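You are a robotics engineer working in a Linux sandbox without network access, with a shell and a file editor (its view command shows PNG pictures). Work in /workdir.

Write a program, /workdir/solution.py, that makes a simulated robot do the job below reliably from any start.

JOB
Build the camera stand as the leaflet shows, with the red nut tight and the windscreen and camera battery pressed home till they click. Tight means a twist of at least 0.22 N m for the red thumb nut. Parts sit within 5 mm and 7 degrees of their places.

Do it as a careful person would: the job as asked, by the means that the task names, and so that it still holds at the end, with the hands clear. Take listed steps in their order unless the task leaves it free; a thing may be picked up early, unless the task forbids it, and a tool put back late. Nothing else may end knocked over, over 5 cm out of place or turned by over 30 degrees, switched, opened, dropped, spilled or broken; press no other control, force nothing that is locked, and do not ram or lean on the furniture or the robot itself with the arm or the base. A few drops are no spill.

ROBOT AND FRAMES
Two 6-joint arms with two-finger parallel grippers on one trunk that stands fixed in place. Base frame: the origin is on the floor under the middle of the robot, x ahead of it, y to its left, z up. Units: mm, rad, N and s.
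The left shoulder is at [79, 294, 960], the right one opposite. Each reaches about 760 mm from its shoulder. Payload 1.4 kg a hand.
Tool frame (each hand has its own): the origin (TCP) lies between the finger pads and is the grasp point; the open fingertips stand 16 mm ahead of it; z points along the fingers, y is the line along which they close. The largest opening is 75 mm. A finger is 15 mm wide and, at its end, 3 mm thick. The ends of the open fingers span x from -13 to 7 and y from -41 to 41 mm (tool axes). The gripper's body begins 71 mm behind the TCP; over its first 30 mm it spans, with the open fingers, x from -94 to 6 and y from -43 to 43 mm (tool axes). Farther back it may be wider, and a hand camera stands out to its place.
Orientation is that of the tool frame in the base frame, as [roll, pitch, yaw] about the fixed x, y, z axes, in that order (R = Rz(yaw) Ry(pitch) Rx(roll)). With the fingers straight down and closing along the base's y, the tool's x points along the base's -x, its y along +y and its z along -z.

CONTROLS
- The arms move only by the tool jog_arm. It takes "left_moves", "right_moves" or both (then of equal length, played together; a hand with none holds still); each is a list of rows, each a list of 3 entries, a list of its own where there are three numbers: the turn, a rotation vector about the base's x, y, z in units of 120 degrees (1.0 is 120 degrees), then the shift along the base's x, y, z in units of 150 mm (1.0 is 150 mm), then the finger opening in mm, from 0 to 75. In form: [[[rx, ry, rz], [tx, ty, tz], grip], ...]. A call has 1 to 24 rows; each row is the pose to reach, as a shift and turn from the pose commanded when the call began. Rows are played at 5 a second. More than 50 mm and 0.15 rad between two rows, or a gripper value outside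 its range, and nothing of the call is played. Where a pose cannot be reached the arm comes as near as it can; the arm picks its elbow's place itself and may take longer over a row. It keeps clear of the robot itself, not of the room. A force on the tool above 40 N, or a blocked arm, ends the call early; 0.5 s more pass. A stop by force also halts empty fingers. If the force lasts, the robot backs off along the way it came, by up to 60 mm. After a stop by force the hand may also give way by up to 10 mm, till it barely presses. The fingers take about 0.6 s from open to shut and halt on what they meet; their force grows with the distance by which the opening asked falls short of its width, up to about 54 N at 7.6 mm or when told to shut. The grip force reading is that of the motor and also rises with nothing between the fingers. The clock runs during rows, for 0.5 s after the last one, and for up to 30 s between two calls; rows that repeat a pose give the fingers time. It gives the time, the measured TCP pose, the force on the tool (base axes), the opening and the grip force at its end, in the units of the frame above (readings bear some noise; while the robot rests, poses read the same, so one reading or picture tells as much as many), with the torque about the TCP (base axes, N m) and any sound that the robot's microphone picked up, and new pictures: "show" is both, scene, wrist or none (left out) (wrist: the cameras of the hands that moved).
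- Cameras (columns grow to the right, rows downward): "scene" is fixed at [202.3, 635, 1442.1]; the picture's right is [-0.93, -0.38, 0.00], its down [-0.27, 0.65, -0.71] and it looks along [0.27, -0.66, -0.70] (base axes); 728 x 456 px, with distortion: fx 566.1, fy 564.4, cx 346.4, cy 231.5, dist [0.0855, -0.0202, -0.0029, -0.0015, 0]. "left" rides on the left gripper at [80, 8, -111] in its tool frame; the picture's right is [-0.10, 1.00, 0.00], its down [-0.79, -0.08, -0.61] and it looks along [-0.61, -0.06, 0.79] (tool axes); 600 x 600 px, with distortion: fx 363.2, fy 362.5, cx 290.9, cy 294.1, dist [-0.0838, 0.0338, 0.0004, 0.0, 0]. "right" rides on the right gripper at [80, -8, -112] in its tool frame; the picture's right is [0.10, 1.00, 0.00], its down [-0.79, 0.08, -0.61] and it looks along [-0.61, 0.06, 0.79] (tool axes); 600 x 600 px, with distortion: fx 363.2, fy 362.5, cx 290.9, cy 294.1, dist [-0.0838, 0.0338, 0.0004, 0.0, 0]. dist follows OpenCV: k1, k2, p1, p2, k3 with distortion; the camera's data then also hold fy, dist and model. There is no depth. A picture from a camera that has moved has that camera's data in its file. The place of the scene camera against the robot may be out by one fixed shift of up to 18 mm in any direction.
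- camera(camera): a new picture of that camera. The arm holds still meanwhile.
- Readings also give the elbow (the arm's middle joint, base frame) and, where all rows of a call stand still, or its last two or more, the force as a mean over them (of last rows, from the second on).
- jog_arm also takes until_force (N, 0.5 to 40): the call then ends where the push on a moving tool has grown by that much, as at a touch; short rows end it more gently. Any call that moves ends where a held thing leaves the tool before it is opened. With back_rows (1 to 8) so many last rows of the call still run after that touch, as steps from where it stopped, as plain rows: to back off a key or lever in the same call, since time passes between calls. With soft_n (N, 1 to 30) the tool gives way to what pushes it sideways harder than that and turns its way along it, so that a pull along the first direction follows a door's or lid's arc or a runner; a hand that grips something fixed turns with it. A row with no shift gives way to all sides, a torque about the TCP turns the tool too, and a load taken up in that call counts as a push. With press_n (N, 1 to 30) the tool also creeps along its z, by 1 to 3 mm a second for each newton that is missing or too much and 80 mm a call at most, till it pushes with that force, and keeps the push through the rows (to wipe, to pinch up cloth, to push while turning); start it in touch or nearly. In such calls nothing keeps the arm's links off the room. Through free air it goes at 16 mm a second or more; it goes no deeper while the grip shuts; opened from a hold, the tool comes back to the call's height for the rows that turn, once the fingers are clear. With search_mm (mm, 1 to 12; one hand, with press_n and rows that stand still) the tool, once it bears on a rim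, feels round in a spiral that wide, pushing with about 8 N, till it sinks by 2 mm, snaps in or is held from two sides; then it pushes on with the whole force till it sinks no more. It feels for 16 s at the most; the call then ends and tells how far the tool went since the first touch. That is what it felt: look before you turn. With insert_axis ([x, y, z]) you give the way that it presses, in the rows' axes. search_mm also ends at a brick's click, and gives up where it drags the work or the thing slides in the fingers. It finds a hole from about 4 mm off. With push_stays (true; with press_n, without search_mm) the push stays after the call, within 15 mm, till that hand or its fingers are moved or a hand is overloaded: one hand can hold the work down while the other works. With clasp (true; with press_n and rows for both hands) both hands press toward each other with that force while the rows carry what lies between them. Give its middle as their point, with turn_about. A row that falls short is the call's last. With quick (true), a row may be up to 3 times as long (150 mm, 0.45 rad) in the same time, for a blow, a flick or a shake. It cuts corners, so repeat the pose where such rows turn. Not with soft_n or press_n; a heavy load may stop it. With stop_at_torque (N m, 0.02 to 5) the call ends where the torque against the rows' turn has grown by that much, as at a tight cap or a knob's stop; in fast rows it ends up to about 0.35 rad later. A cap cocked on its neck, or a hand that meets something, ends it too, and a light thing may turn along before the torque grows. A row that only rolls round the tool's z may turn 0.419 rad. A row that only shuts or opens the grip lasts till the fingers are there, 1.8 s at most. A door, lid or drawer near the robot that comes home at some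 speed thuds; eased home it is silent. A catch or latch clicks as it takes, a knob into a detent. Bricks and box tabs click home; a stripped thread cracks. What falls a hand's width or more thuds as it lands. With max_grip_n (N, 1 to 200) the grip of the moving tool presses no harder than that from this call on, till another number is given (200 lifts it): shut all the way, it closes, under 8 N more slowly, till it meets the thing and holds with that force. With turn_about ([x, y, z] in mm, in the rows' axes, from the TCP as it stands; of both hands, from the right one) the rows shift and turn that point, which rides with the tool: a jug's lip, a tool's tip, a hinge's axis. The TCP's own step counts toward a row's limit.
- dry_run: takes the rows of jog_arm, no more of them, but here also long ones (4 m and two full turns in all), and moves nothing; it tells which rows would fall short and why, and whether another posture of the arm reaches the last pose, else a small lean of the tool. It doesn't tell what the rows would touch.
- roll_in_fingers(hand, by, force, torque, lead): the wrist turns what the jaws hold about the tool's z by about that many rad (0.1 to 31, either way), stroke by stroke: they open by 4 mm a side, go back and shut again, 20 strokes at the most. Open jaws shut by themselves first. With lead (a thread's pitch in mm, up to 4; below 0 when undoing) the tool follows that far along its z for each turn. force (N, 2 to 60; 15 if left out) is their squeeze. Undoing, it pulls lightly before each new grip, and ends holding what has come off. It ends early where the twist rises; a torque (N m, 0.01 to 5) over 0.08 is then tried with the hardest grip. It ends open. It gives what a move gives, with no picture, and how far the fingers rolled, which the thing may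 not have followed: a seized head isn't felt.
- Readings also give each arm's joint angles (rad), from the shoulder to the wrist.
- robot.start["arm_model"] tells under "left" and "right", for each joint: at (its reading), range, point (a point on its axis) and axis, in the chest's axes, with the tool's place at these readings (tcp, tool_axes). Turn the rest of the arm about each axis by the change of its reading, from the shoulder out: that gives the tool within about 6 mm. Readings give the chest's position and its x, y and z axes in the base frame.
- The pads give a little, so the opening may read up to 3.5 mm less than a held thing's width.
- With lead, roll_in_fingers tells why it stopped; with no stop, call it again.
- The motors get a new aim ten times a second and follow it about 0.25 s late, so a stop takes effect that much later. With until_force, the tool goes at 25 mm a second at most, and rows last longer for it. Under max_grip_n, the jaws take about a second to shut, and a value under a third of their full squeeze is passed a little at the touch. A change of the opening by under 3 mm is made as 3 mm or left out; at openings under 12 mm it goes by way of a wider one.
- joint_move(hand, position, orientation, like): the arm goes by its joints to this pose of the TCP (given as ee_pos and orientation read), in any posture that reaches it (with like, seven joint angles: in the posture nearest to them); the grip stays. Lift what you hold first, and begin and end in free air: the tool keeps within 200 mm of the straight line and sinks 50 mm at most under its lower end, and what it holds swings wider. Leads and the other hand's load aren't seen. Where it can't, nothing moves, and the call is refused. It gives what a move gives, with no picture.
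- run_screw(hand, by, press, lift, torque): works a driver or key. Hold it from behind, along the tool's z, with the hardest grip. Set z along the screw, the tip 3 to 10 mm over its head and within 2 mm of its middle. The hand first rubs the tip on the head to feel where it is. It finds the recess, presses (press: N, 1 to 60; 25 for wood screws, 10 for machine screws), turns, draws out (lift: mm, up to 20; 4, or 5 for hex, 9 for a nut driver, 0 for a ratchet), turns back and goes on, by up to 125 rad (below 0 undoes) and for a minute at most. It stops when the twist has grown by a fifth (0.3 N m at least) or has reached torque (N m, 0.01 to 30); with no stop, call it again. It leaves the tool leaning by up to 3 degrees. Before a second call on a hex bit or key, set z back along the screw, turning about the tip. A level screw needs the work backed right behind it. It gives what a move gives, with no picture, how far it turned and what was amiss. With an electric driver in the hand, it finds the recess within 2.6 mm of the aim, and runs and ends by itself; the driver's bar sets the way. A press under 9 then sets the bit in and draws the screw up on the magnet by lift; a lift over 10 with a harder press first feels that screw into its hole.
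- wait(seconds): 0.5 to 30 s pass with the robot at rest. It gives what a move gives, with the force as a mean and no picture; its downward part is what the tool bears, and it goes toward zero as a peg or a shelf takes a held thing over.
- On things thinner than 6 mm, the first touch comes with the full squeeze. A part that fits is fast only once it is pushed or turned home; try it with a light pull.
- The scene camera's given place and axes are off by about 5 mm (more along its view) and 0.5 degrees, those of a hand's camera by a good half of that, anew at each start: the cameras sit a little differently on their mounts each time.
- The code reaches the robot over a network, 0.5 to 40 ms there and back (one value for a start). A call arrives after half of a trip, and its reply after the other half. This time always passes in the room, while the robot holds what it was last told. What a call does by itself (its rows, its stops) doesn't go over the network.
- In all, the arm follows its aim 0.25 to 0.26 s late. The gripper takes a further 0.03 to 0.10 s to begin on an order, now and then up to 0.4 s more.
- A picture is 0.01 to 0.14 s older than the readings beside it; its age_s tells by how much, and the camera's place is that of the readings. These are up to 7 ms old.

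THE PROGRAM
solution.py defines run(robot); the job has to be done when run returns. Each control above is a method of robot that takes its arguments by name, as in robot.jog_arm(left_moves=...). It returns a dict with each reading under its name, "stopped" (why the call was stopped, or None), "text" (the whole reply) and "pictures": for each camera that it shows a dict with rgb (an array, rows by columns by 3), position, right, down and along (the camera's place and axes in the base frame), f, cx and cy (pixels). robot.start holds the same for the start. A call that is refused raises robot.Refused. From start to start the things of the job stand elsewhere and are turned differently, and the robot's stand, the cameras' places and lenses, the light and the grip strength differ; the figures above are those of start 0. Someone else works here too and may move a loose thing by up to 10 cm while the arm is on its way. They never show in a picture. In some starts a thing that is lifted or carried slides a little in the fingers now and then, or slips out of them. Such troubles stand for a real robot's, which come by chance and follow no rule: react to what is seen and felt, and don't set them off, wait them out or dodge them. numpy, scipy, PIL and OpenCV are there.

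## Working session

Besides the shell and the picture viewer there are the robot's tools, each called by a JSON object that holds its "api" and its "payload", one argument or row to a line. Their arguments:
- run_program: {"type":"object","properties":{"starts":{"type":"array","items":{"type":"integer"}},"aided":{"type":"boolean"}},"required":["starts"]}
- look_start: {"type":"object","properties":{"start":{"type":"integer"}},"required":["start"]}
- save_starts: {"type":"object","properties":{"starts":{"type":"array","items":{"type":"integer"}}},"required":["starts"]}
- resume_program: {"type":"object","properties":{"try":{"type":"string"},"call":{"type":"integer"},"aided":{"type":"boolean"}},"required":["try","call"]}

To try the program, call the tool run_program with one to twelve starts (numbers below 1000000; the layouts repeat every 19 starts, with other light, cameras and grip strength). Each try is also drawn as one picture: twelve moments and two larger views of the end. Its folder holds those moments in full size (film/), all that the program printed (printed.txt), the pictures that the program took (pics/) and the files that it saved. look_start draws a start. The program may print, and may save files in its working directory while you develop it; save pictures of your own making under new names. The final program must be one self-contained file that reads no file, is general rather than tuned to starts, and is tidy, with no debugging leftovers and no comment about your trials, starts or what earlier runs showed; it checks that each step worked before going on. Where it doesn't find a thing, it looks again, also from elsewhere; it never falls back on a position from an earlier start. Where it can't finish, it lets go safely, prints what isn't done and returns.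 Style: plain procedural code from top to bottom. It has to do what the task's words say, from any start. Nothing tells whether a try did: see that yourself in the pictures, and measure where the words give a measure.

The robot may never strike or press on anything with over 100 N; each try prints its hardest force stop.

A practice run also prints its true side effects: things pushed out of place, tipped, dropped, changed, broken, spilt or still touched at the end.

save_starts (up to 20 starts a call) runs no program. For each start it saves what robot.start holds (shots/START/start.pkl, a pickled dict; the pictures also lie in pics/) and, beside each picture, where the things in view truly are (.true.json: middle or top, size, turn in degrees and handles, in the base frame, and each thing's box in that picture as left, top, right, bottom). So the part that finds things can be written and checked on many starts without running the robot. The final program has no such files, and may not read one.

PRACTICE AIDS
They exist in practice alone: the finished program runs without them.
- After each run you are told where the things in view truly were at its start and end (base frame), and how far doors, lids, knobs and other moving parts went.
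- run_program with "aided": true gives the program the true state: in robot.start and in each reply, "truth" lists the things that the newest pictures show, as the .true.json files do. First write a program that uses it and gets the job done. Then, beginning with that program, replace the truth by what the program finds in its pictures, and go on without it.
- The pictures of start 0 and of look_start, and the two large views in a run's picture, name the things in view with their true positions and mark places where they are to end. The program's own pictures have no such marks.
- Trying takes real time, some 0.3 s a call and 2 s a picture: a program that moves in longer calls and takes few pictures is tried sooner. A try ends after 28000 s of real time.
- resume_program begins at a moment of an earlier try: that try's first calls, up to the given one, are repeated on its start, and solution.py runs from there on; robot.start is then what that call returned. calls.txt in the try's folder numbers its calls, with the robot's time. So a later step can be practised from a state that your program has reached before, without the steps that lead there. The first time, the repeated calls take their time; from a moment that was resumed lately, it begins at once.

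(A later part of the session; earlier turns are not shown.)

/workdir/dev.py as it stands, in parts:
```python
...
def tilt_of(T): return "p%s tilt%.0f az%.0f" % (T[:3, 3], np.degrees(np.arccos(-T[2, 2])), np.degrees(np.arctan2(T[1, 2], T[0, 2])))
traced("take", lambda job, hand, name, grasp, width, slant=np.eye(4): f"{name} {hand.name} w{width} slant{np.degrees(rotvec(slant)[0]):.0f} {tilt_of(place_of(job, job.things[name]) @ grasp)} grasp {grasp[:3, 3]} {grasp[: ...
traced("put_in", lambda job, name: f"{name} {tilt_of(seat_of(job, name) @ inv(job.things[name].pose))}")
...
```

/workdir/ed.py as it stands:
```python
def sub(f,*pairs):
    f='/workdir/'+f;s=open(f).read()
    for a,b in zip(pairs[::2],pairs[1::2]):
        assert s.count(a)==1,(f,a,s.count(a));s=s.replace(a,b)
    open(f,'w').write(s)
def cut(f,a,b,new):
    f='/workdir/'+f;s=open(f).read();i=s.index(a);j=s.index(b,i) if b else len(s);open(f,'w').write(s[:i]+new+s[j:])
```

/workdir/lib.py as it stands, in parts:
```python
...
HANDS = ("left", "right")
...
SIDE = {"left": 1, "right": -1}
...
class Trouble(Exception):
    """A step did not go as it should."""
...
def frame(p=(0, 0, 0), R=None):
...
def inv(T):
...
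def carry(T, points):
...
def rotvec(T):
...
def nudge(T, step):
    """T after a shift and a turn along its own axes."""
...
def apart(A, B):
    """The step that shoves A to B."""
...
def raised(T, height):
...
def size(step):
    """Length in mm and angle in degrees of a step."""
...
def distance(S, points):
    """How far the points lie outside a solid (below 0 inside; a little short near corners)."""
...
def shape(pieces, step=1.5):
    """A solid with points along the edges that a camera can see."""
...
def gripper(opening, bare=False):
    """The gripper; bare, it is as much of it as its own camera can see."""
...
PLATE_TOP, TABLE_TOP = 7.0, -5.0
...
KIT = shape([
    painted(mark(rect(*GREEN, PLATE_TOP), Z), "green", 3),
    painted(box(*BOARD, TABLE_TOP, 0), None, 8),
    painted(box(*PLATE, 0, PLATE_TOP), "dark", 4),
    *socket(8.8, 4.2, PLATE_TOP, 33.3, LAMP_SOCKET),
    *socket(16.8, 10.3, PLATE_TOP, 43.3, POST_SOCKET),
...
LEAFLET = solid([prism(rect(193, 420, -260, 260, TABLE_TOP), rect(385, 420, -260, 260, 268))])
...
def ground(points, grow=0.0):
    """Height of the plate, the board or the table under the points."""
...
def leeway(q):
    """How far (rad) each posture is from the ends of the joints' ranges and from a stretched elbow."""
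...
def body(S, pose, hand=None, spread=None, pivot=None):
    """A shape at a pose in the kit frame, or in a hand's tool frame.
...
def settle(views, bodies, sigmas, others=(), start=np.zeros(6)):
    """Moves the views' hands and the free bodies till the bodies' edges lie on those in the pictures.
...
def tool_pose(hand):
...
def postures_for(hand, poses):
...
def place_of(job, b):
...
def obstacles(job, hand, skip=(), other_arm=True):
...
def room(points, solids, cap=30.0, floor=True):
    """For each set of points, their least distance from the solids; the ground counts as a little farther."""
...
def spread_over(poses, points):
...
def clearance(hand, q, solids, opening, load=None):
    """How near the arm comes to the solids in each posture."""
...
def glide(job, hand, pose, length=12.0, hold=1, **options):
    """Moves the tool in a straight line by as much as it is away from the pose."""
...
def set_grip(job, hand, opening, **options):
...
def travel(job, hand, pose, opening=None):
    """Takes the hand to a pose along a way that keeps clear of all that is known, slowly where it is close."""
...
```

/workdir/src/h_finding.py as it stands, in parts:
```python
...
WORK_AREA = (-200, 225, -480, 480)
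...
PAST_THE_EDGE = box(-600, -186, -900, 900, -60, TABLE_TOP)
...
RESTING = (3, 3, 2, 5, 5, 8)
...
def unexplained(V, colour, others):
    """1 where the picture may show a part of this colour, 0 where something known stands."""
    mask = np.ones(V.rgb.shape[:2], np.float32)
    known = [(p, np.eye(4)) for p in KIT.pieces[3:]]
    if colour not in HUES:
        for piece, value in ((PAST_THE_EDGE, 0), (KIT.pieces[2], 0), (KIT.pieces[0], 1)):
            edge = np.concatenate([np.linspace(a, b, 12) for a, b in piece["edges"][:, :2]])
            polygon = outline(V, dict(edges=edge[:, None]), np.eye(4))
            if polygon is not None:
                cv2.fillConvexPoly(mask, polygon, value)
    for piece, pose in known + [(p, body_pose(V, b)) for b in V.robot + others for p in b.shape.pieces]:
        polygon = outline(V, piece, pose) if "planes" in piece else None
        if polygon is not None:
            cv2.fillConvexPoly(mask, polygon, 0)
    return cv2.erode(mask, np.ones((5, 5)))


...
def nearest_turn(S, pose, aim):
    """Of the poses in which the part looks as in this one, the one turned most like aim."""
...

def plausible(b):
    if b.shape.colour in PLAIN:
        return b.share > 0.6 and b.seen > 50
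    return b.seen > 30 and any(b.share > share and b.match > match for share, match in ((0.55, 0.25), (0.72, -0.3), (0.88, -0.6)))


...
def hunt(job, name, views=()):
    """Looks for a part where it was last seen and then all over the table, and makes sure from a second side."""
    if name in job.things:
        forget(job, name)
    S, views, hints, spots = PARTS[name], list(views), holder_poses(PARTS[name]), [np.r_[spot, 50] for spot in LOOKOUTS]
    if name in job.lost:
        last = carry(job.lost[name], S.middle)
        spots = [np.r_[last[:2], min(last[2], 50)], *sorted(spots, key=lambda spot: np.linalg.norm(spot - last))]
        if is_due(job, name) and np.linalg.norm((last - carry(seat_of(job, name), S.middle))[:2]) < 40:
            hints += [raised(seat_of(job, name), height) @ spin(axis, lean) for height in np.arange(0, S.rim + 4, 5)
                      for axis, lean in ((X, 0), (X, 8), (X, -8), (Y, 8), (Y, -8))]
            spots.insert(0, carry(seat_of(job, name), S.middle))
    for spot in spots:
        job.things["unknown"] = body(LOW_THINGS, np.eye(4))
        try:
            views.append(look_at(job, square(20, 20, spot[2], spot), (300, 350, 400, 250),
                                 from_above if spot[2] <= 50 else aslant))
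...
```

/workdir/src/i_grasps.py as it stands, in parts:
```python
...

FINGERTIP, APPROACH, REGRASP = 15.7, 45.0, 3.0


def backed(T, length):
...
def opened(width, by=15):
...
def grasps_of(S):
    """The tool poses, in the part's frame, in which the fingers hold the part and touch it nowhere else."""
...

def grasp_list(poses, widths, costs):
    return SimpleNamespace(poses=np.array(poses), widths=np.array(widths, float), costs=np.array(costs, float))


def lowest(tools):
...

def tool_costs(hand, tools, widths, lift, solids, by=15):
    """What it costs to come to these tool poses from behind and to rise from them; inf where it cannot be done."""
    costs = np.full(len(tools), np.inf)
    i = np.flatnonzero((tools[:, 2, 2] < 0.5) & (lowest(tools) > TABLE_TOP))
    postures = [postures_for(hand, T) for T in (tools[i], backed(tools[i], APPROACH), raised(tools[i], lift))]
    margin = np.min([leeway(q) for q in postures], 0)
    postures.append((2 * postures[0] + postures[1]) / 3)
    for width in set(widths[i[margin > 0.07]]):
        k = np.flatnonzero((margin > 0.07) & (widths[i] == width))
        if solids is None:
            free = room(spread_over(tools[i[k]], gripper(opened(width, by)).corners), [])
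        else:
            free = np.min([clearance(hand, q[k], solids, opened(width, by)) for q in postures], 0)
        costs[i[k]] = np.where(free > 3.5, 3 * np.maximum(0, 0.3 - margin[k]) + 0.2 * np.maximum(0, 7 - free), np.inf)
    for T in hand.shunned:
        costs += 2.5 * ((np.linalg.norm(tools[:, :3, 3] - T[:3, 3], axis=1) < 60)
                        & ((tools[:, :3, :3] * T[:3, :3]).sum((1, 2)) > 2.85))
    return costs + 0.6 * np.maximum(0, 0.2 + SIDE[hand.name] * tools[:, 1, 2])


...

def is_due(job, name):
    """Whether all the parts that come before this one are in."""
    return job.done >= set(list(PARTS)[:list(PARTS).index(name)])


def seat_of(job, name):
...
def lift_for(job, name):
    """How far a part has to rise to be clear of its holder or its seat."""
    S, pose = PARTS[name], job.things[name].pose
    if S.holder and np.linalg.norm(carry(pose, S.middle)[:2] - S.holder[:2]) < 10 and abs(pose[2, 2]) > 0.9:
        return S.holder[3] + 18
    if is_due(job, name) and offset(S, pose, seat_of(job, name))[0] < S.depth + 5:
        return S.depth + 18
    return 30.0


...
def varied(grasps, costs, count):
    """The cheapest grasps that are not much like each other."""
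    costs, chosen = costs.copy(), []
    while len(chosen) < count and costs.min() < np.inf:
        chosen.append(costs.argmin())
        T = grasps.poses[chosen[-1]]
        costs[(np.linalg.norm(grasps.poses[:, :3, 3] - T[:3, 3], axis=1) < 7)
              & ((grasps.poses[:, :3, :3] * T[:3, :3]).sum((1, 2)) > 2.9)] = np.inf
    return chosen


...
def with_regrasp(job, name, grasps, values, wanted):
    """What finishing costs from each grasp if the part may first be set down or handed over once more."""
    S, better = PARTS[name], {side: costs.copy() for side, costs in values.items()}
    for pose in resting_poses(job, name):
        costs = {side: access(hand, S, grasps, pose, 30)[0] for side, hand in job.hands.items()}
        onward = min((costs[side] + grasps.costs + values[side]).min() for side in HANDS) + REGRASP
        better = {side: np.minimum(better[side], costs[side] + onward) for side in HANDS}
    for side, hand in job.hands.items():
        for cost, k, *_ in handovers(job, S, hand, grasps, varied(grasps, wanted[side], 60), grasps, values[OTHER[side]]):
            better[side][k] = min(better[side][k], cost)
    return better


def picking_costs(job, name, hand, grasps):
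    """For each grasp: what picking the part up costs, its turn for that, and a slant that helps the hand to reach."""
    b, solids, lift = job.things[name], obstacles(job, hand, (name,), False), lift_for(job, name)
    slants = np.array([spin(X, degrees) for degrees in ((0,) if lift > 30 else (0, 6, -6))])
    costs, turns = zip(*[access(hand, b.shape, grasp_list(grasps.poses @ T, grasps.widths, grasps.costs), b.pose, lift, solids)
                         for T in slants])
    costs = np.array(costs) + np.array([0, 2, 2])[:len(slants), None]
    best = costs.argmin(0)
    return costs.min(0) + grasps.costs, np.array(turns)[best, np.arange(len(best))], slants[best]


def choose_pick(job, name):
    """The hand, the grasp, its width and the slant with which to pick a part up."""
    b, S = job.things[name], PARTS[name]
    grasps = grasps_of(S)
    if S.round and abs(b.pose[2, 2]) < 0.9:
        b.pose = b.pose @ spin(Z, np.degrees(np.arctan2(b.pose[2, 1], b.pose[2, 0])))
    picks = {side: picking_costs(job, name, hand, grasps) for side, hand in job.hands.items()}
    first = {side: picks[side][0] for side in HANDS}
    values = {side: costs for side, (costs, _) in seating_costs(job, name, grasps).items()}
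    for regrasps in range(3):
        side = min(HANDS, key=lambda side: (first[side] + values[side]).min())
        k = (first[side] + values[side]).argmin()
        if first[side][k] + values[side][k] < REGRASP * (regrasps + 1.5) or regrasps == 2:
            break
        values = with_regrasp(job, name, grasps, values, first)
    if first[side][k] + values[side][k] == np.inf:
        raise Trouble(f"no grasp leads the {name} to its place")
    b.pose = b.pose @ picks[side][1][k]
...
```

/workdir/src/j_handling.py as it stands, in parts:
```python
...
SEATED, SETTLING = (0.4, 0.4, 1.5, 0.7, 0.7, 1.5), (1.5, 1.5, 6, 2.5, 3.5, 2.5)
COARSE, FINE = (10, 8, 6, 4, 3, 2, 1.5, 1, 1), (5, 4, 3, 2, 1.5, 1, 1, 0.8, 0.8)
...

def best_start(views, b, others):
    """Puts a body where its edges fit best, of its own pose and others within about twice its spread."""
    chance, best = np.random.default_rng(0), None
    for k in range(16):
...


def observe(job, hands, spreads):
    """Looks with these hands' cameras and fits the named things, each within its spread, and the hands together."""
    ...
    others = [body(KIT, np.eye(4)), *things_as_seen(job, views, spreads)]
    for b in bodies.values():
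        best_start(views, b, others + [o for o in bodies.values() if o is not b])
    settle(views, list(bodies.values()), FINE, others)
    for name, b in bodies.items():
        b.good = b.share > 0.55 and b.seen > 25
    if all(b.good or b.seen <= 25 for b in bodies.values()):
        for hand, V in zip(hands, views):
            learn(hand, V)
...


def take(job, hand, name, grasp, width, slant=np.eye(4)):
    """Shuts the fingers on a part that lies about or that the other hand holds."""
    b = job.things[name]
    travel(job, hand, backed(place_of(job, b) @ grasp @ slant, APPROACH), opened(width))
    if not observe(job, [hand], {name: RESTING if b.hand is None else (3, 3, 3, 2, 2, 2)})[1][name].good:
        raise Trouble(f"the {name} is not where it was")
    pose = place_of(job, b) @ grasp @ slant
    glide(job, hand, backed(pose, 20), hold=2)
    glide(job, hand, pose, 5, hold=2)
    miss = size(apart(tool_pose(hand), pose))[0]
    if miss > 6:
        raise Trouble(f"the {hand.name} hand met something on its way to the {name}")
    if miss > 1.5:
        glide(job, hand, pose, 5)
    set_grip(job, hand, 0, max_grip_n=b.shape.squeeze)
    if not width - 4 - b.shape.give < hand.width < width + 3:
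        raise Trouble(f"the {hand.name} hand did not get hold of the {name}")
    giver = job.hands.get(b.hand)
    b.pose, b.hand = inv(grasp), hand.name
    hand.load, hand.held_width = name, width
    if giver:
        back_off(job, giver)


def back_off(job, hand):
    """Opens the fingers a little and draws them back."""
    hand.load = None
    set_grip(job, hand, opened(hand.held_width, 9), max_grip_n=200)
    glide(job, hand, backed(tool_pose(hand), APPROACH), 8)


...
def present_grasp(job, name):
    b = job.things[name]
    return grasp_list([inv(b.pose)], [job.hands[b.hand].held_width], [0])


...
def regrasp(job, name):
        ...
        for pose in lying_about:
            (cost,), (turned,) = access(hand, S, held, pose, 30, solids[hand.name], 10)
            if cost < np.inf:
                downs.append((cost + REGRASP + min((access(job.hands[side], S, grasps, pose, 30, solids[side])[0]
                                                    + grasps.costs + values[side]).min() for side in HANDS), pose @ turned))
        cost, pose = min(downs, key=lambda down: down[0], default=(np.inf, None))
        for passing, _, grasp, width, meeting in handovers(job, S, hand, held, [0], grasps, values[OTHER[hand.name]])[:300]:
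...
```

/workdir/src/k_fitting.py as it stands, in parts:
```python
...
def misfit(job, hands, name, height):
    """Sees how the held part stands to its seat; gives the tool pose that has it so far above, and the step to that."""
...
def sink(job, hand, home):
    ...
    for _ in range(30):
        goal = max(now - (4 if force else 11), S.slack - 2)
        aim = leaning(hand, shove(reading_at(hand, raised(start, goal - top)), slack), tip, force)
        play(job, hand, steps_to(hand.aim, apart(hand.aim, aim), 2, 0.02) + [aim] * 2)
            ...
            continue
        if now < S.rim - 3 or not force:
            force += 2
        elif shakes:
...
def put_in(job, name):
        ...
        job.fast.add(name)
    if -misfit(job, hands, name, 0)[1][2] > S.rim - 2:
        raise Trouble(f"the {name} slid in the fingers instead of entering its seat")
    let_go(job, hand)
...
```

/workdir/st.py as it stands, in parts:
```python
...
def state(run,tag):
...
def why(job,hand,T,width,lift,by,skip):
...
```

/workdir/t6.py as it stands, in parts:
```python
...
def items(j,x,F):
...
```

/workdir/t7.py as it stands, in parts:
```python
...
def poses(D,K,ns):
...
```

```bash
cd /workdir && grep -E "adopt diffuser" runs/028_start31/log.txt | cut -c1-150 | sed -n 2,30p; python vw.py 028_start31 39 40 41
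```

```text
[118 222s]   adopt diffuser [ 55.1  72.6 105.2] up [0.  0.1 1. ] 0.96 0.97 110 [77, 70, 69]
[120 226s]   adopt diffuser [  88.9 -465.6    5.9] up [-1.  -0.3 -0.1] 0.66 0.91 219 [90, 56]
[127 240s]   adopt diffuser [ 238.2 -227.3   -2.2] up [-1. -0. -0.] 0.75 0.72 219 [134, 131]
[129 246s]   adopt diffuser [ 241.  -226.7   -0.1] up [-1.  -0.1  0.1] 0.69 0.51 402 [199, 191, 105]
[135 256s]   adopt diffuser [ 287.1 -231.9    3.4] up [-1.   0.1  0.1] 0.67 0.41 219 [106, 97]
[139 266s]   adopt diffuser [ 237.1 -228.8    2.4] up [-1.  -0.1  0.1] 0.61 0.12 595 [191]
[147 295s]   adopt diffuser [302.1 -74.3   1.6] up [-1.  -0.1 -0.2] 0.64 0.12 481 [170, 142]
[159 360s]   adopt diffuser [ 231.5 -118.2    9.1] up [-0.9 -0.1  0.4] 0.60 0.30 1070 [446, 439, 420]
[162 380s]   adopt diffuser [ 238.4 -116.9    9.3] up [-0.9 -0.3  0.2] 0.62 0.23 1378 [490]
[166 397s]   adopt diffuser [ 305.  -145.1    3.9] up [-0.9 -0.3 -0.3] 0.77 0.61 219 [154, 142, 105]
[168 401s]   adopt diffuser [228.5  13.1  -1.1] up [-1.   0.1  0. ] 0.60 0.35 438 [153, 151]
[176 420s]   adopt diffuser [239.3 -94.5   2.9] up [-1.   0.2 -0. ] 0.62 0.10 180 [61]
[180 433s]   adopt diffuser [ 246.4 -136.9   -0.6] up [-1.   0.1 -0. ] 0.62 0.64 180 [87]
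[184 442s]   adopt diffuser [ 237.3 -137.    -2.2] up [-1.  0.  0.] 0.64 0.50 219 [108, 106, 100]
[189 456s]   adopt diffuser [  31.1 -254.9   25.7] up [-0.1  0.   1. ] 0.88 -1.00 67 [45]
[211 548s]   adopt diffuser [65.4 58.2  6.8] up [-1.  -0.1 -0. ] 0.63 0.67 91 [39]
[213 560s]   adopt diffuser [60.3 58.6  8.7] up [-1. -0. -0.] 0.72 -1.00 288 [109]
```

View /workdir/tmp/m.png

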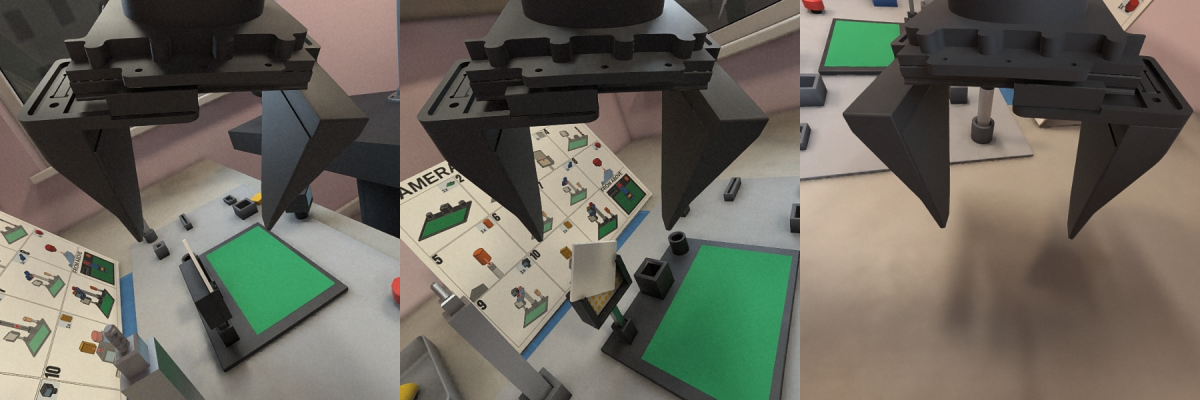

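```bash
cd /workdir && cp -r src tmp/src_028 && python - <<'E'
from ed import *
# planner margins
cut('src/i_grasps.py','def tool_costs(','def is_due(','''def tool_costs(hand, tools, widths, lift, solids, by=15, limits=PLANNED):
    """What it costs to come to these tool poses from behind and to rise from them; inf where it cannot be done."""
    costs = np.full(len(tools), np.inf)
    i = np.flatnonzero((tools[:, 2, 2] < 0.5) & (lowest(tools) > TABLE_TOP))
    postures = [postures_for(hand, T) for T in (tools[i], backed(tools[i], APPROACH), raised(tools[i], lift))]
    margin = np.min([leeway(q) for q in postures], 0)
    postures.append((2 * postures[0] + postures[1]) / 3)
    for width in set(widths[i[margin > limits[0]]]):
        k = np.flatnonzero((margin > limits[0]) & (widths[i] == width))
        if solids is None:
            free = room(spread_over(tools[i[k]], gripper(opened(width, by)).corners), [])
        else:
            free = np.min([clearance(hand, q[k], solids, opened(width, by)) for q in postures], 0)
        costs[i[k]] = np.where(free > limits[1], np.interp(margin[k], (0.07, 0.15, 0.3), (1.4, 0.45, 0))
                               + 0.2 * np.maximum(0, 7 - free), np.inf)
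    for T in hand.shunned:
        costs += 2.5 * alike(tools, T, 60, 22)
    return costs + 0.6 * np.maximum(0, 0.2 + SIDE[hand.name] * tools[:, 1, 2])


def access(hand, S, grasps, pose, lift, solids=None, by=15):
    """What each grasp costs with the part at this pose, and the turn of the part that suits it best."""
    turns = np.array(S.turns)
    tools = (pose @ turns[:, None] @ grasps.poses).reshape(-1, 4, 4)
    costs = tool_costs(hand, tools, np.tile(grasps.widths, len(turns)), lift, solids, by, grasps.limits)
    costs = costs.reshape(len(turns), -1)
    return costs.min(0), turns[costs.argmin(0)]


''')
sub('src/i_grasps.py','''FINGERTIP, APPROACH, REGRASP = 15.7, 45.0, 3.0
''','''FINGERTIP, APPROACH, REGRASP, FREE_LIFT = 15.7, 45.0, 3.0, 30.0

# The least leeway in the joints (rad) and room (mm) for a grasp that is planned, and for one that is already made.
PLANNED, MADE = (0.07, 3.5), (0.02, 2.0)
''','''def grasp_list(poses, widths, costs):
    return SimpleNamespace(poses=np.array(poses), widths=np.array(widths, float), costs=np.array(costs, float))
''','''def grasp_list(poses, widths, costs, limits=PLANNED):
    return SimpleNamespace(poses=np.array(poses), widths=np.array(widths, float), costs=np.array(costs, float),
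                           limits=limits)


def alike(poses, T, mm, degrees):
    return ((np.linalg.norm(poses[:, :3, 3] - T[:3, 3], axis=1) < mm)
            & ((poses[:, :3, :3] * T[:3, :3]).sum((1, 2)) > 1 + 2 * np.cos(np.radians(degrees))))


def tire_of(S, grasp):
    """Makes a grasp dearer each time that it is used, so that the hands never go round in circles."""
    grasps = grasps_of(S)
    grasps.costs += 1.5 * np.any([alike(grasps.poses, T @ grasp, 12, 10) for T in S.turns], 0)
''','''        T = grasps.poses[chosen[-1]]
        costs[(np.linalg.norm(grasps.poses[:, :3, 3] - T[:3, 3], axis=1) < 7)
              & ((grasps.poses[:, :3, :3] * T[:3, :3]).sum((1, 2)) > 2.9)] = np.inf
''','''        costs[alike(grasps.poses, grasps.poses[chosen[-1]], 7, 18)] = np.inf
''','''    return 30.0
''','''    return FREE_LIFT
''','''access(hand, S, grasps, pose, 30)[0] for side''','''access(hand, S, grasps, pose, FREE_LIFT)[0] for side''')
cut('src/i_grasps.py','def picking_costs(','def choose_pick(','''def slants(tools):
    """Changes to the tool poses, each with its cost, that a part lying free forgives: leans, swings and a shallow grip."""
    upward = tools[:, 2, :3]
    steps = [(np.tile(np.r_[0, 0, 0, np.radians(lean), 0, 0], (len(tools), 1)), 2) for lean in (6, -6)]
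    steps += [(np.c_[0 * upward, np.radians(swing) * upward], 2 + abs(swing) / 10) for swing in (10, -10, 20, -20)]
    steps += [(np.c_[upward * np.clip(ground(tools[:, :3, 3], 45) + 1.3 - lowest(tools), 0, 5.5)[:, None], 0 * upward], 3)]
    for step, cost in steps:
        changes = np.tile(np.eye(4), (len(tools), 1, 1))
        changes[:, :3, 3], changes[:, :3, :3] = step[:, :3], Rotation.from_rotvec(step[:, 3:]).as_matrix()
        yield changes, cost


def picking_costs(job, name, hand, grasps):
    """For each grasp: what picking the part up costs, its turn for that, and a slant that helps the hand to reach."""
    b, solids, lift = job.things[name], obstacles(job, hand, (name,), False), lift_for(job, name)
    turns = np.array(b.shape.turns)
    tools, widths = (b.pose @ turns[:, None] @ grasps.poses).reshape(-1, 4, 4), np.tile(grasps.widths, len(turns))
    costs, changes = tool_costs(hand, tools, widths, lift, solids), np.tile(np.eye(4), (len(tools), 1, 1))
    for change, extra in slants(tools) if lift == FREE_LIFT else ():
        i = np.flatnonzero(costs == np.inf)
        costs[i], changes[i] = tool_costs(hand, tools[i] @ change[i], widths[i], lift, solids) + extra, change[i]
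    costs = costs.reshape(len(turns), -1)
    best = costs.argmin(0)
    return costs.min(0) + grasps.costs, turns[best], changes.reshape(len(turns), -1, 4, 4)[best, np.arange(len(best))]


''')
cut('src/j_handling.py','def take(','def back_off(','''def take(job, hand, name, grasp, width, slant=np.eye(4)):
    """Shuts the fingers on a part that lies about or that the other hand holds."""
    b = job.things[name]
    planned = place_of(job, b) @ grasp @ slant
    travel(job, hand, backed(planned, APPROACH), opened(width))
    if not observe(job, [hand], {name: RESTING if b.hand is None else (3, 3, 3, 2, 2, 2)})[1][name].good:
        raise Trouble(f"the {name} is not where it was")
    pose = place_of(job, b) @ grasp @ slant
    if leeway(postures_for(hand, pose))[0] < 0.03:
        pose = frame(pose[:3, 3], planned[:3, :3])
    glide(job, hand, backed(pose, 20), hold=2)
    glide(job, hand, pose, 5, hold=2)
    miss = size(apart(tool_pose(hand), pose))[0]
    if miss > 6:
        raise Trouble(f"the {hand.name} hand met something on its way to the {name}")
    if miss > 1.5 or slant[:3, 3].any():
        glide(job, hand, raised(pose, -2.5 * slant[:3, 3].any()), 5)
    tire_of(b.shape, grasp)
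    set_grip(job, hand, 0, max_grip_n=b.shape.squeeze if width > 6 else 200)
    if not width - 4 - b.shape.give < hand.width < width + 3:
        raise Trouble(f"the {hand.name} hand did not get hold of the {name}")
    giver = job.hands.get(b.hand)
    b.pose, b.hand = inv(grasp @ frame(slant[:3, 3])), hand.name
    hand.load, hand.held_width = name, width
    if giver:
        back_off(job, giver)


''')
sub('src/j_handling.py','[job.hands[b.hand].held_width], [0])','[job.hands[b.hand].held_width], [0], MADE)',
'access(hand, S, held, pose, 30, solids','access(hand, S, held, pose, FREE_LIFT, solids',
'''                downs.append((cost + REGRASP + min((access(job.hands[side], S, grasps, pose, 30, solids[side])[0]
                                                    + grasps.costs + values[side]).min() for side in HANDS), pose @ turned))
''','''                onward = min((access(job.hands[side], S, grasps, pose, FREE_LIFT, solids[side])[0]
                              + grasps.costs + values[side]).min() for side in HANDS)
                downs.append((cost + REGRASP + onward, pose @ turned))
''')
cut('src/j_handling.py','def best_start(','def observe(','''def best_start(views, b, others, hints):
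    """Puts a body where its edges fit best, of its own pose, the hints and poses within about twice its spread."""
    steps = np.random.default_rng(0).normal(size=(15, 6)) * np.r_[b.spread[:3], np.radians(b.spread[3:])] * 1.8
    best = None
    for k, pose in enumerate([b.pose, *hints, *[nudge(b.pivot, step) @ inv(b.pivot) @ b.pose for step in steps]]):
        trial = body(b.shape, pose, b.hand, b.spread, b.pivot)
        settle([copy(V) for V in views], [trial], COARSE, others)
        trial.score = trial.met - 0.5 * trial.seen - 8 * (k > len(hints))
        best = trial if best is None or trial.score > best.score else best
        if best.share > 0.72 and k >= len(hints):
            break
    b.pose = best.pose


''')
sub('src/j_handling.py','''    for b in bodies.values():
        best_start(views, b, others + [o for o in bodies.values() if o is not b])
''','''    for name, b in bodies.items():
        hints = [nearest_turn(b.shape, seat_of(job, name), b.pose)] if b.spread == SETTLING else []
        best_start(views, b, others + [o for o in bodies.values() if o is not b], hints)
''')
sub('src/k_fitting.py','''        goal = max(now - (4 if force else 11), S.slack - 2)
''','''        outside = now > S.rim - 1.5
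        goal = max(now - (4 if force else 11), S.rim - (1 if force else 4) if outside else S.slack - 2)
''','''        if now < S.rim - 3 or not force:
''','''        if now < S.rim - 2 or not force:
''','''    if -misfit(job, hands, name, 0)[1][2] > S.rim - 2:
''','''    step = misfit(job, hands, name, 0)[1]
    if name not in job.fast and (-step[2] > S.rim - 2 or size(step)[1] > 13):
''')
sub('src/h_finding.py','''        last = carry(job.lost[name], S.middle)
''','''        last = carry(job.lost[name], S.middle)
        hints.append(job.lost[name])
''','''        for piece, value in ((PAST_THE_EDGE, 0), (KIT.pieces[2], 0), (KIT.pieces[0], 1)):''','''        for piece, value in ((PAST_THE_EDGE, 0), (LEAFLET.pieces[0], 0), (KIT.pieces[2], 0), (KIT.pieces[0], 1)):''',
'''def plausible(b):
''','''def plausible(b):
    if distance(LEAFLET, carry(b.pose, b.shape.middle)[None])[0] < 0 or b.pose[0, 3] > WORK_AREA[1] + b.shape.radius:
        return False
''')
E
python mk.py; cat k4.py | head -40; (python k4.py > tmp/k4.txt 2>&1; tail -25 tmp/k4.txt | cut -c1-200)
```

```text
from sv import *
import sys
res={}
for s in ([int(a) for a in sys.argv[1:]] or STARTS):
    views=survey(s);job=SimpleNamespace(things={},hands={});t=time.time();line=f'{s:2d} '
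    for n in ('post','microphone','diffuser','nut','arm','windscreen','battery','lamp','camera'):
        S=PARTS[n];f=search(job,n,views,holder_poses(S));c=centre(s,n)
        if not f: line+=f'{n[:3]} NONE | ';continue
        b=f[0];job.things[n]=b;e=np.linalg.norm(carry(b.pose,S.middle)-c) if c is not None else -1
        line+=f'{n[:3]} {e:.1f} {b.share:.2f}/{b.match:.1f} m{b.score-f[1].score if len(f)>1 else 999:.0f}{" BAD" if e>4 else ""}| '
    print(line,'%.1fs'%(time.time()-t),'lamp x up %.1f'%job.things['lamp'].pose[2,0] if 'lamp' in job.things else '');res[s]={n:b.pose for n,b in job.things.items()}
if len(sys.argv)==1: pickle.dump(res,open('tmp/found.pkl','wb'))
 0 pos 0.3 0.90/-0.1 m999| mic -1.0 0.94/0.8 m999| dif 1.1 0.97/0.7 m999| nut 1.2 0.90/0.9 m114| arm 1.8 0.83/0.7 m146| win 0.4 0.97/0.9 m1| bat 3.1 1.00/0.9 m51| lam 0.8 0.89/1.0 m800| cam 0.7 0.83/0
 1 pos 0.2 0.82/-0.1 m999| mic 0.4 0.96/0.9 m999| dif 0.7 0.92/0.6 m999| nut 0.3 0.95/0.9 m84| arm 1.6 0.87/0.6 m200| win 1.2 0.97/0.7 m1| bat 1.3 0.80/0.9 m50| lam 0.6 0.84/0.9 m172| cam 0.5 0.81/0.9
 2 pos 0.3 0.86/-0.1 m999| mic -1.0 0.96/0.9 m999| dif 0.8 0.91/-0.3 m999| nut 1.3 0.95/0.9 m80| arm 1.3 0.88/0.6 m211| win 1.6 0.99/0.8 m0| bat 1.9 0.96/0.9 m156| lam 0.9 0.83/0.9 m279| cam 1.0 0.86/
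 3 pos 0.4 0.86/-0.3 m999| mic 0.2 0.92/0.6 m999| dif 0.8 0.92/0.3 m999| nut 0.5 0.94/0.9 m124| arm 1.2 0.90/0.7 m323| win 1.3 0.94/0.9 m0| bat 1.3 0.99/0.9 m131| lam 0.4 0.91/0.9 m268| cam 0.3 0.86/0
 4 pos 0.4 0.93/-0.3 m999| mic 0.4 0.93/0.9 m999| dif 1.1 0.89/0.2 m999| nut 1.6 0.97/0.9 m59| arm 1.2 0.88/0.7 m398| win 1.2 0.97/0.7 m16| bat 1.1 0.94/0.8 m197| lam 0.5 0.90/0.9 m162| cam 0.8 0.90/0
 5 pos 0.8 0.84/-0.2 m999| mic 0.5 0.94/0.9 m999| dif 1.7 0.93/0.4 m999| nut 0.9 0.95/0.9 m73| arm 1.6 0.84/0.7 m281| win 1.0 0.96/0.4 m0| bat 0.8 0.97/0.9 m65| lam 0.4 0.82/0.8 m677| cam 0.7 0.86/0.8
 6 pos 1.3 0.84/-0.0 m999| mic 0.2 0.91/0.5 m999| dif 0.7 0.91/0.4 m999| nut 0.7 0.96/1.0 m105| arm 1.4 0.80/0.8 m166| win 0.9 0.95/0.8 m0| bat 1.5 0.87/1.0 m105| lam 0.8 0.87/0.9 m704| cam 0.3 0.86/0
 7 pos 0.5 0.85/-0.1 m999| mic 0.1 0.91/0.8 m999| dif 0.8 0.86/0.6 m999| nut 0.6 0.96/0.9 m74| arm 1.1 0.88/0.7 m316| win 1.0 0.98/0.8 m3| bat 0.6 0.94/0.8 m999| lam 0.8 0.88/1.0 m139| cam 0.3 0.84/0.
 8 pos 1.1 0.88/0.1 m999| mic 0.3 0.94/0.8 m999| dif 0.6 0.81/0.0 m999| nut 0.7 0.89/0.9 m95| arm 1.1 0.87/0.7 m160| win 1.1 0.99/0.8 m0| bat 1.5 0.97/0.8 m96| lam NONE | cam 0.6 0.88/0.9 m276|  19.0s
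 9 pos 0.5 0.84/-0.0 m999| mic 0.4 0.90/0.6 m999| dif 1.1 0.84/0.9 m999| nut 0.7 0.96/0.9 m62| arm 1.4 0.84/0.6 m84| win 1.2 0.93/0.8 m2| bat 0.6 0.94/0.9 m140| lam 0.6 0.85/0.9 m170| cam 0.3 0.86/0.6
11 pos 0.4 0.79/-0.4 m999| mic 0.5 0.92/0.6 m999| dif 0.9 0.80/0.6 m999| nut 0.5 0.92/0.9 m60| arm 1.6 0.88/0.7 m205| win 1.1 0.93/0.8 m2| bat 0.8 0.93/0.8 m111| lam 0.8 0.86/0.9 m267| cam 1.0 0.88/0.
12 pos 0.2 0.91/0.2 m999| mic 0.4 0.96/0.7 m999| dif 0.9 0.99/1.0 m999| nut 0.9 0.93/0.9 m95| arm 1.9 0.88/0.7 m207| win 1.1 0.90/0.8 m1| bat 0.6 1.00/1.0 m189| lam 0.2 0.92/0.8 m82| cam 0.9 0.94/0.9 
13 pos 0.4 0.87/-0.3 m999| mic 0.4 0.94/0.3 m999| dif 0.7 0.92/0.6 m999| nut 3.2 0.82/1.0 m22| arm 1.4 0.84/0.7 m252| win 1.0 0.94/0.8 m1| bat 1.1 0.97/0.9 m153| lam 0.7 0.91/1.0 m425| cam 0.4 0.86/0.
15 pos 0.3 0.88/-0.2 m999| mic 0.4 0.94/0.9 m999| dif 0.9 0.87/-0.0 m999| nut 0.3 0.86/0.9 m123| arm 1.4 0.88/0.7 m193| win 1.0 0.94/0.8 m0| bat 1.4 1.00/0.8 m999| lam 0.7 0.82/0.9 m137| cam 1.4 0.83/
```

```bash
cd /workdir && python - <<'E'
from ed import *
sub('src/h_finding.py','''[0] < 0 or b.pose[0, 3] > WORK_AREA[1] + b.shape.radius:''','''[0] < -3:''')
E
python mk.py; nproc; for g in "0 1 2 3" "4 5 6 7" "8 9 11" "12 13 15"; do python p1.py $g > "tmp/p1_${g// /_}.txt" 2>&1 & done; wait; cat tmp/p1_*.txt | grep -v "^lamp" | sed 's/tilt/t/g; s/ az/ a/g' | cut -c1-250
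```

```text
2
 0 lam r w40 t46 a3 1s| dif r w55 t59 a-1 4s| mic r w16 t60 a15 2s| win r w30 t2 a15 19s| pos l w20 t60 a-0 1s| arm l w32 t45 a79 1s| nut l w33 t40 a-86 4s| cam l w40 t60 a-87 1s| bat r w25 t6 a-36 4s| 
 1 lam r w40 t31 a35 5s| dif r w55 t45 a-1 4s| mic r w16 t61 a15 6s| win l w30 t14 a-30 65s| pos l w20 t60 a-0 1s| arm l w32 t47 a-82 1s| nut l w33 t43 a-90 8s| cam r w40 t47 a89 1s| bat r w25 t8 a8 4s| 
 2 lam l w40 t47 a-27 2s| dif l w55 t60 a0 3s| mic r w16 t61 a14 3s| win l w30 t28 a-89 14s| pos l w20 t60 a-0 1s| arm l w32S t30 a-83 2s| nut l w33 t46 a-69 3s| cam l w40 t32 a-12 1s| bat r w25 t1 a-125 4s| 
 3 lam l w40 t46 a-30 2s| dif l w3 t45 a-89 4s| mic r w16 t60 a15 4s| win r w30 t14 a-57 21s| pos l w20 t60 a0 1s| arm l w32 t15 a3 2s| nut l w33 t43 a-76 8s| cam l w40 t40 a-30 11s| bat r w25 t31 a27 9s| 
12 lam r w8 t30 a62 5s| dif r w3 t45 a90 5s| mic r w16 t61 a15 8s| win r w30 t12 a132 72s| pos l w20 t60 a-0 1s| arm l w32 t31 a98 1s| nut l w33 t41 a-89 5s| cam r w40 t15 a128 8s| bat r w25 t15 a-158 22s| 
13 lam r w8 t1 a66 2s| dif r w55 t45 a-1 3s| mic r w16 t61 a15 2s| win r w30 t45 a77 15s| pos l w20 t61 a0 1s| arm l w52 t46 a-12 1s| nut r w33 t46 a98 5s| cam r w40 t60 a58 1s| bat r w25 t10 a82 4s| 
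15 lam l w62 t45 a-32 4s| dif r w3 t60 a90 4s| mic r w16 t60 a15 4s| win l w30 t30 a-139 25s| pos l w20 t60 a-0 1s| arm l w32 t46 a-1 1s| nut l w33 t44 a-91 9s| cam r w40 t45 a89 1s| bat r w25 t16 a109 5s| 
 4 lam r w62 t45 a-10 3s| dif r w3 t59 a89 5s| mic r w16 t60 a15 5s| win l w30 t21 a-107 27s| pos l w20 t75 a-0 1s| arm l w32 t30 a76 1s| nut l w33 t44 a-77 5s| cam l w40 t31 a53 1s| bat r w25 t31 a120 6s| 
 5 lam r w62 t44 a0 0s| dif r w55 t45 a-2 3s| mic r w16 t60 a15 3s| win r w30 t30 a33 31s| pos l w20 t75 a-0 1s| arm l w32 t15 a47 4s| nut r w33 t49 a84 6s| cam r w40 t58 a65 1s| bat r w25 t17 a71 7s| 
 6 lam l w40 t46 a-13 2s| dif l w55 t60 a-0 4s| mic r w16 t60 a14 5s| win r w30 t21 a-48 38s| pos l w20 t60 a0 1s| arm l w32 t19 a-81 1s| nut l w33 t41 a-93 6s| cam l w40 t46 a-72 1s| bat r w25 t30 a136 5s| 
 7 lam r w40 t32 a49 3s| dif l w55 t60 a-1 4s| mic r w16 t60 a15 5s| win r w30 t21 a153 41s| pos l w20 t60 a0 0s| arm l w32 t45 a-33 0s| nut l w33 t42 a-103 3s| cam r w40 t60 a65 0s| bat r w25 t15 a115 2s| 
 8 dif l w55 t61 a-1 2s| mic r w16 t61 a14 3s| win l w30 t21 a55 20s| pos l w20 t75 a-0 1s| arm l w32 t30 a26 2s| nut l w33 t45 a-35 13s| cam l w40 t59 a-25 1s| bat r w25 t16 a-171 5s| 
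 9 lam l w62S t1 a23 2s| dif l w3 t45 a-89 5s| mic r w16 t60 a15 4s| win l w30 t30 a-22 44s| pos l w20 t75 a0 1s| arm l w32 t31 a3 1s| nut l w33 t27 a-74 4s| cam l w40 t60 a-82 1s| bat r w25 t45 a71 11s| 
11 lam r w40 t45 a-2 3s| dif r w3 t60 a90 4s| mic r w16 t60 a15 4s| win r w30 t10 a135 62s| pos l w20 t75 a-0 1s| arm l w32 t15 a-57 5s| nut l w33 t45 a-72 14s| cam r w40 t59 a90 0s| bat r w25 t15 a97 4s| 
```

```bash
cd /workdir && python - <<'E'
from st import *
job=state('028_start28','lamp2');b=job.things['lamp']
h,G,w,sl=choose_pick(job,'lamp');print(h.name,w,np.degrees(rotvec(sl)),sl[:3,3],*why(job,h,b.pose@G@sl,w,30,15,('lamp',)))
E
sed -i 's/slant{np.degrees(rotvec(slant)\[0\]):.0f}/slant{np.degrees(rotvec(slant)).round()}{slant[2, 3]:.0f}/' dev.py; python mk.py
```

```text
left 62.0 [-5.24 -0.02 19.3 ] [ 0.  0. -0.] p[150. 115.  20.] tilt15 az58 q [ 0.24  1.23  0.85  0.98  1.81 -1.93] margin [np.float64(0.12), np.float64(0.12), np.float64(0.11)] free [np.float64(5.2), np.float64(23.5), np.float64(13.0)]
```

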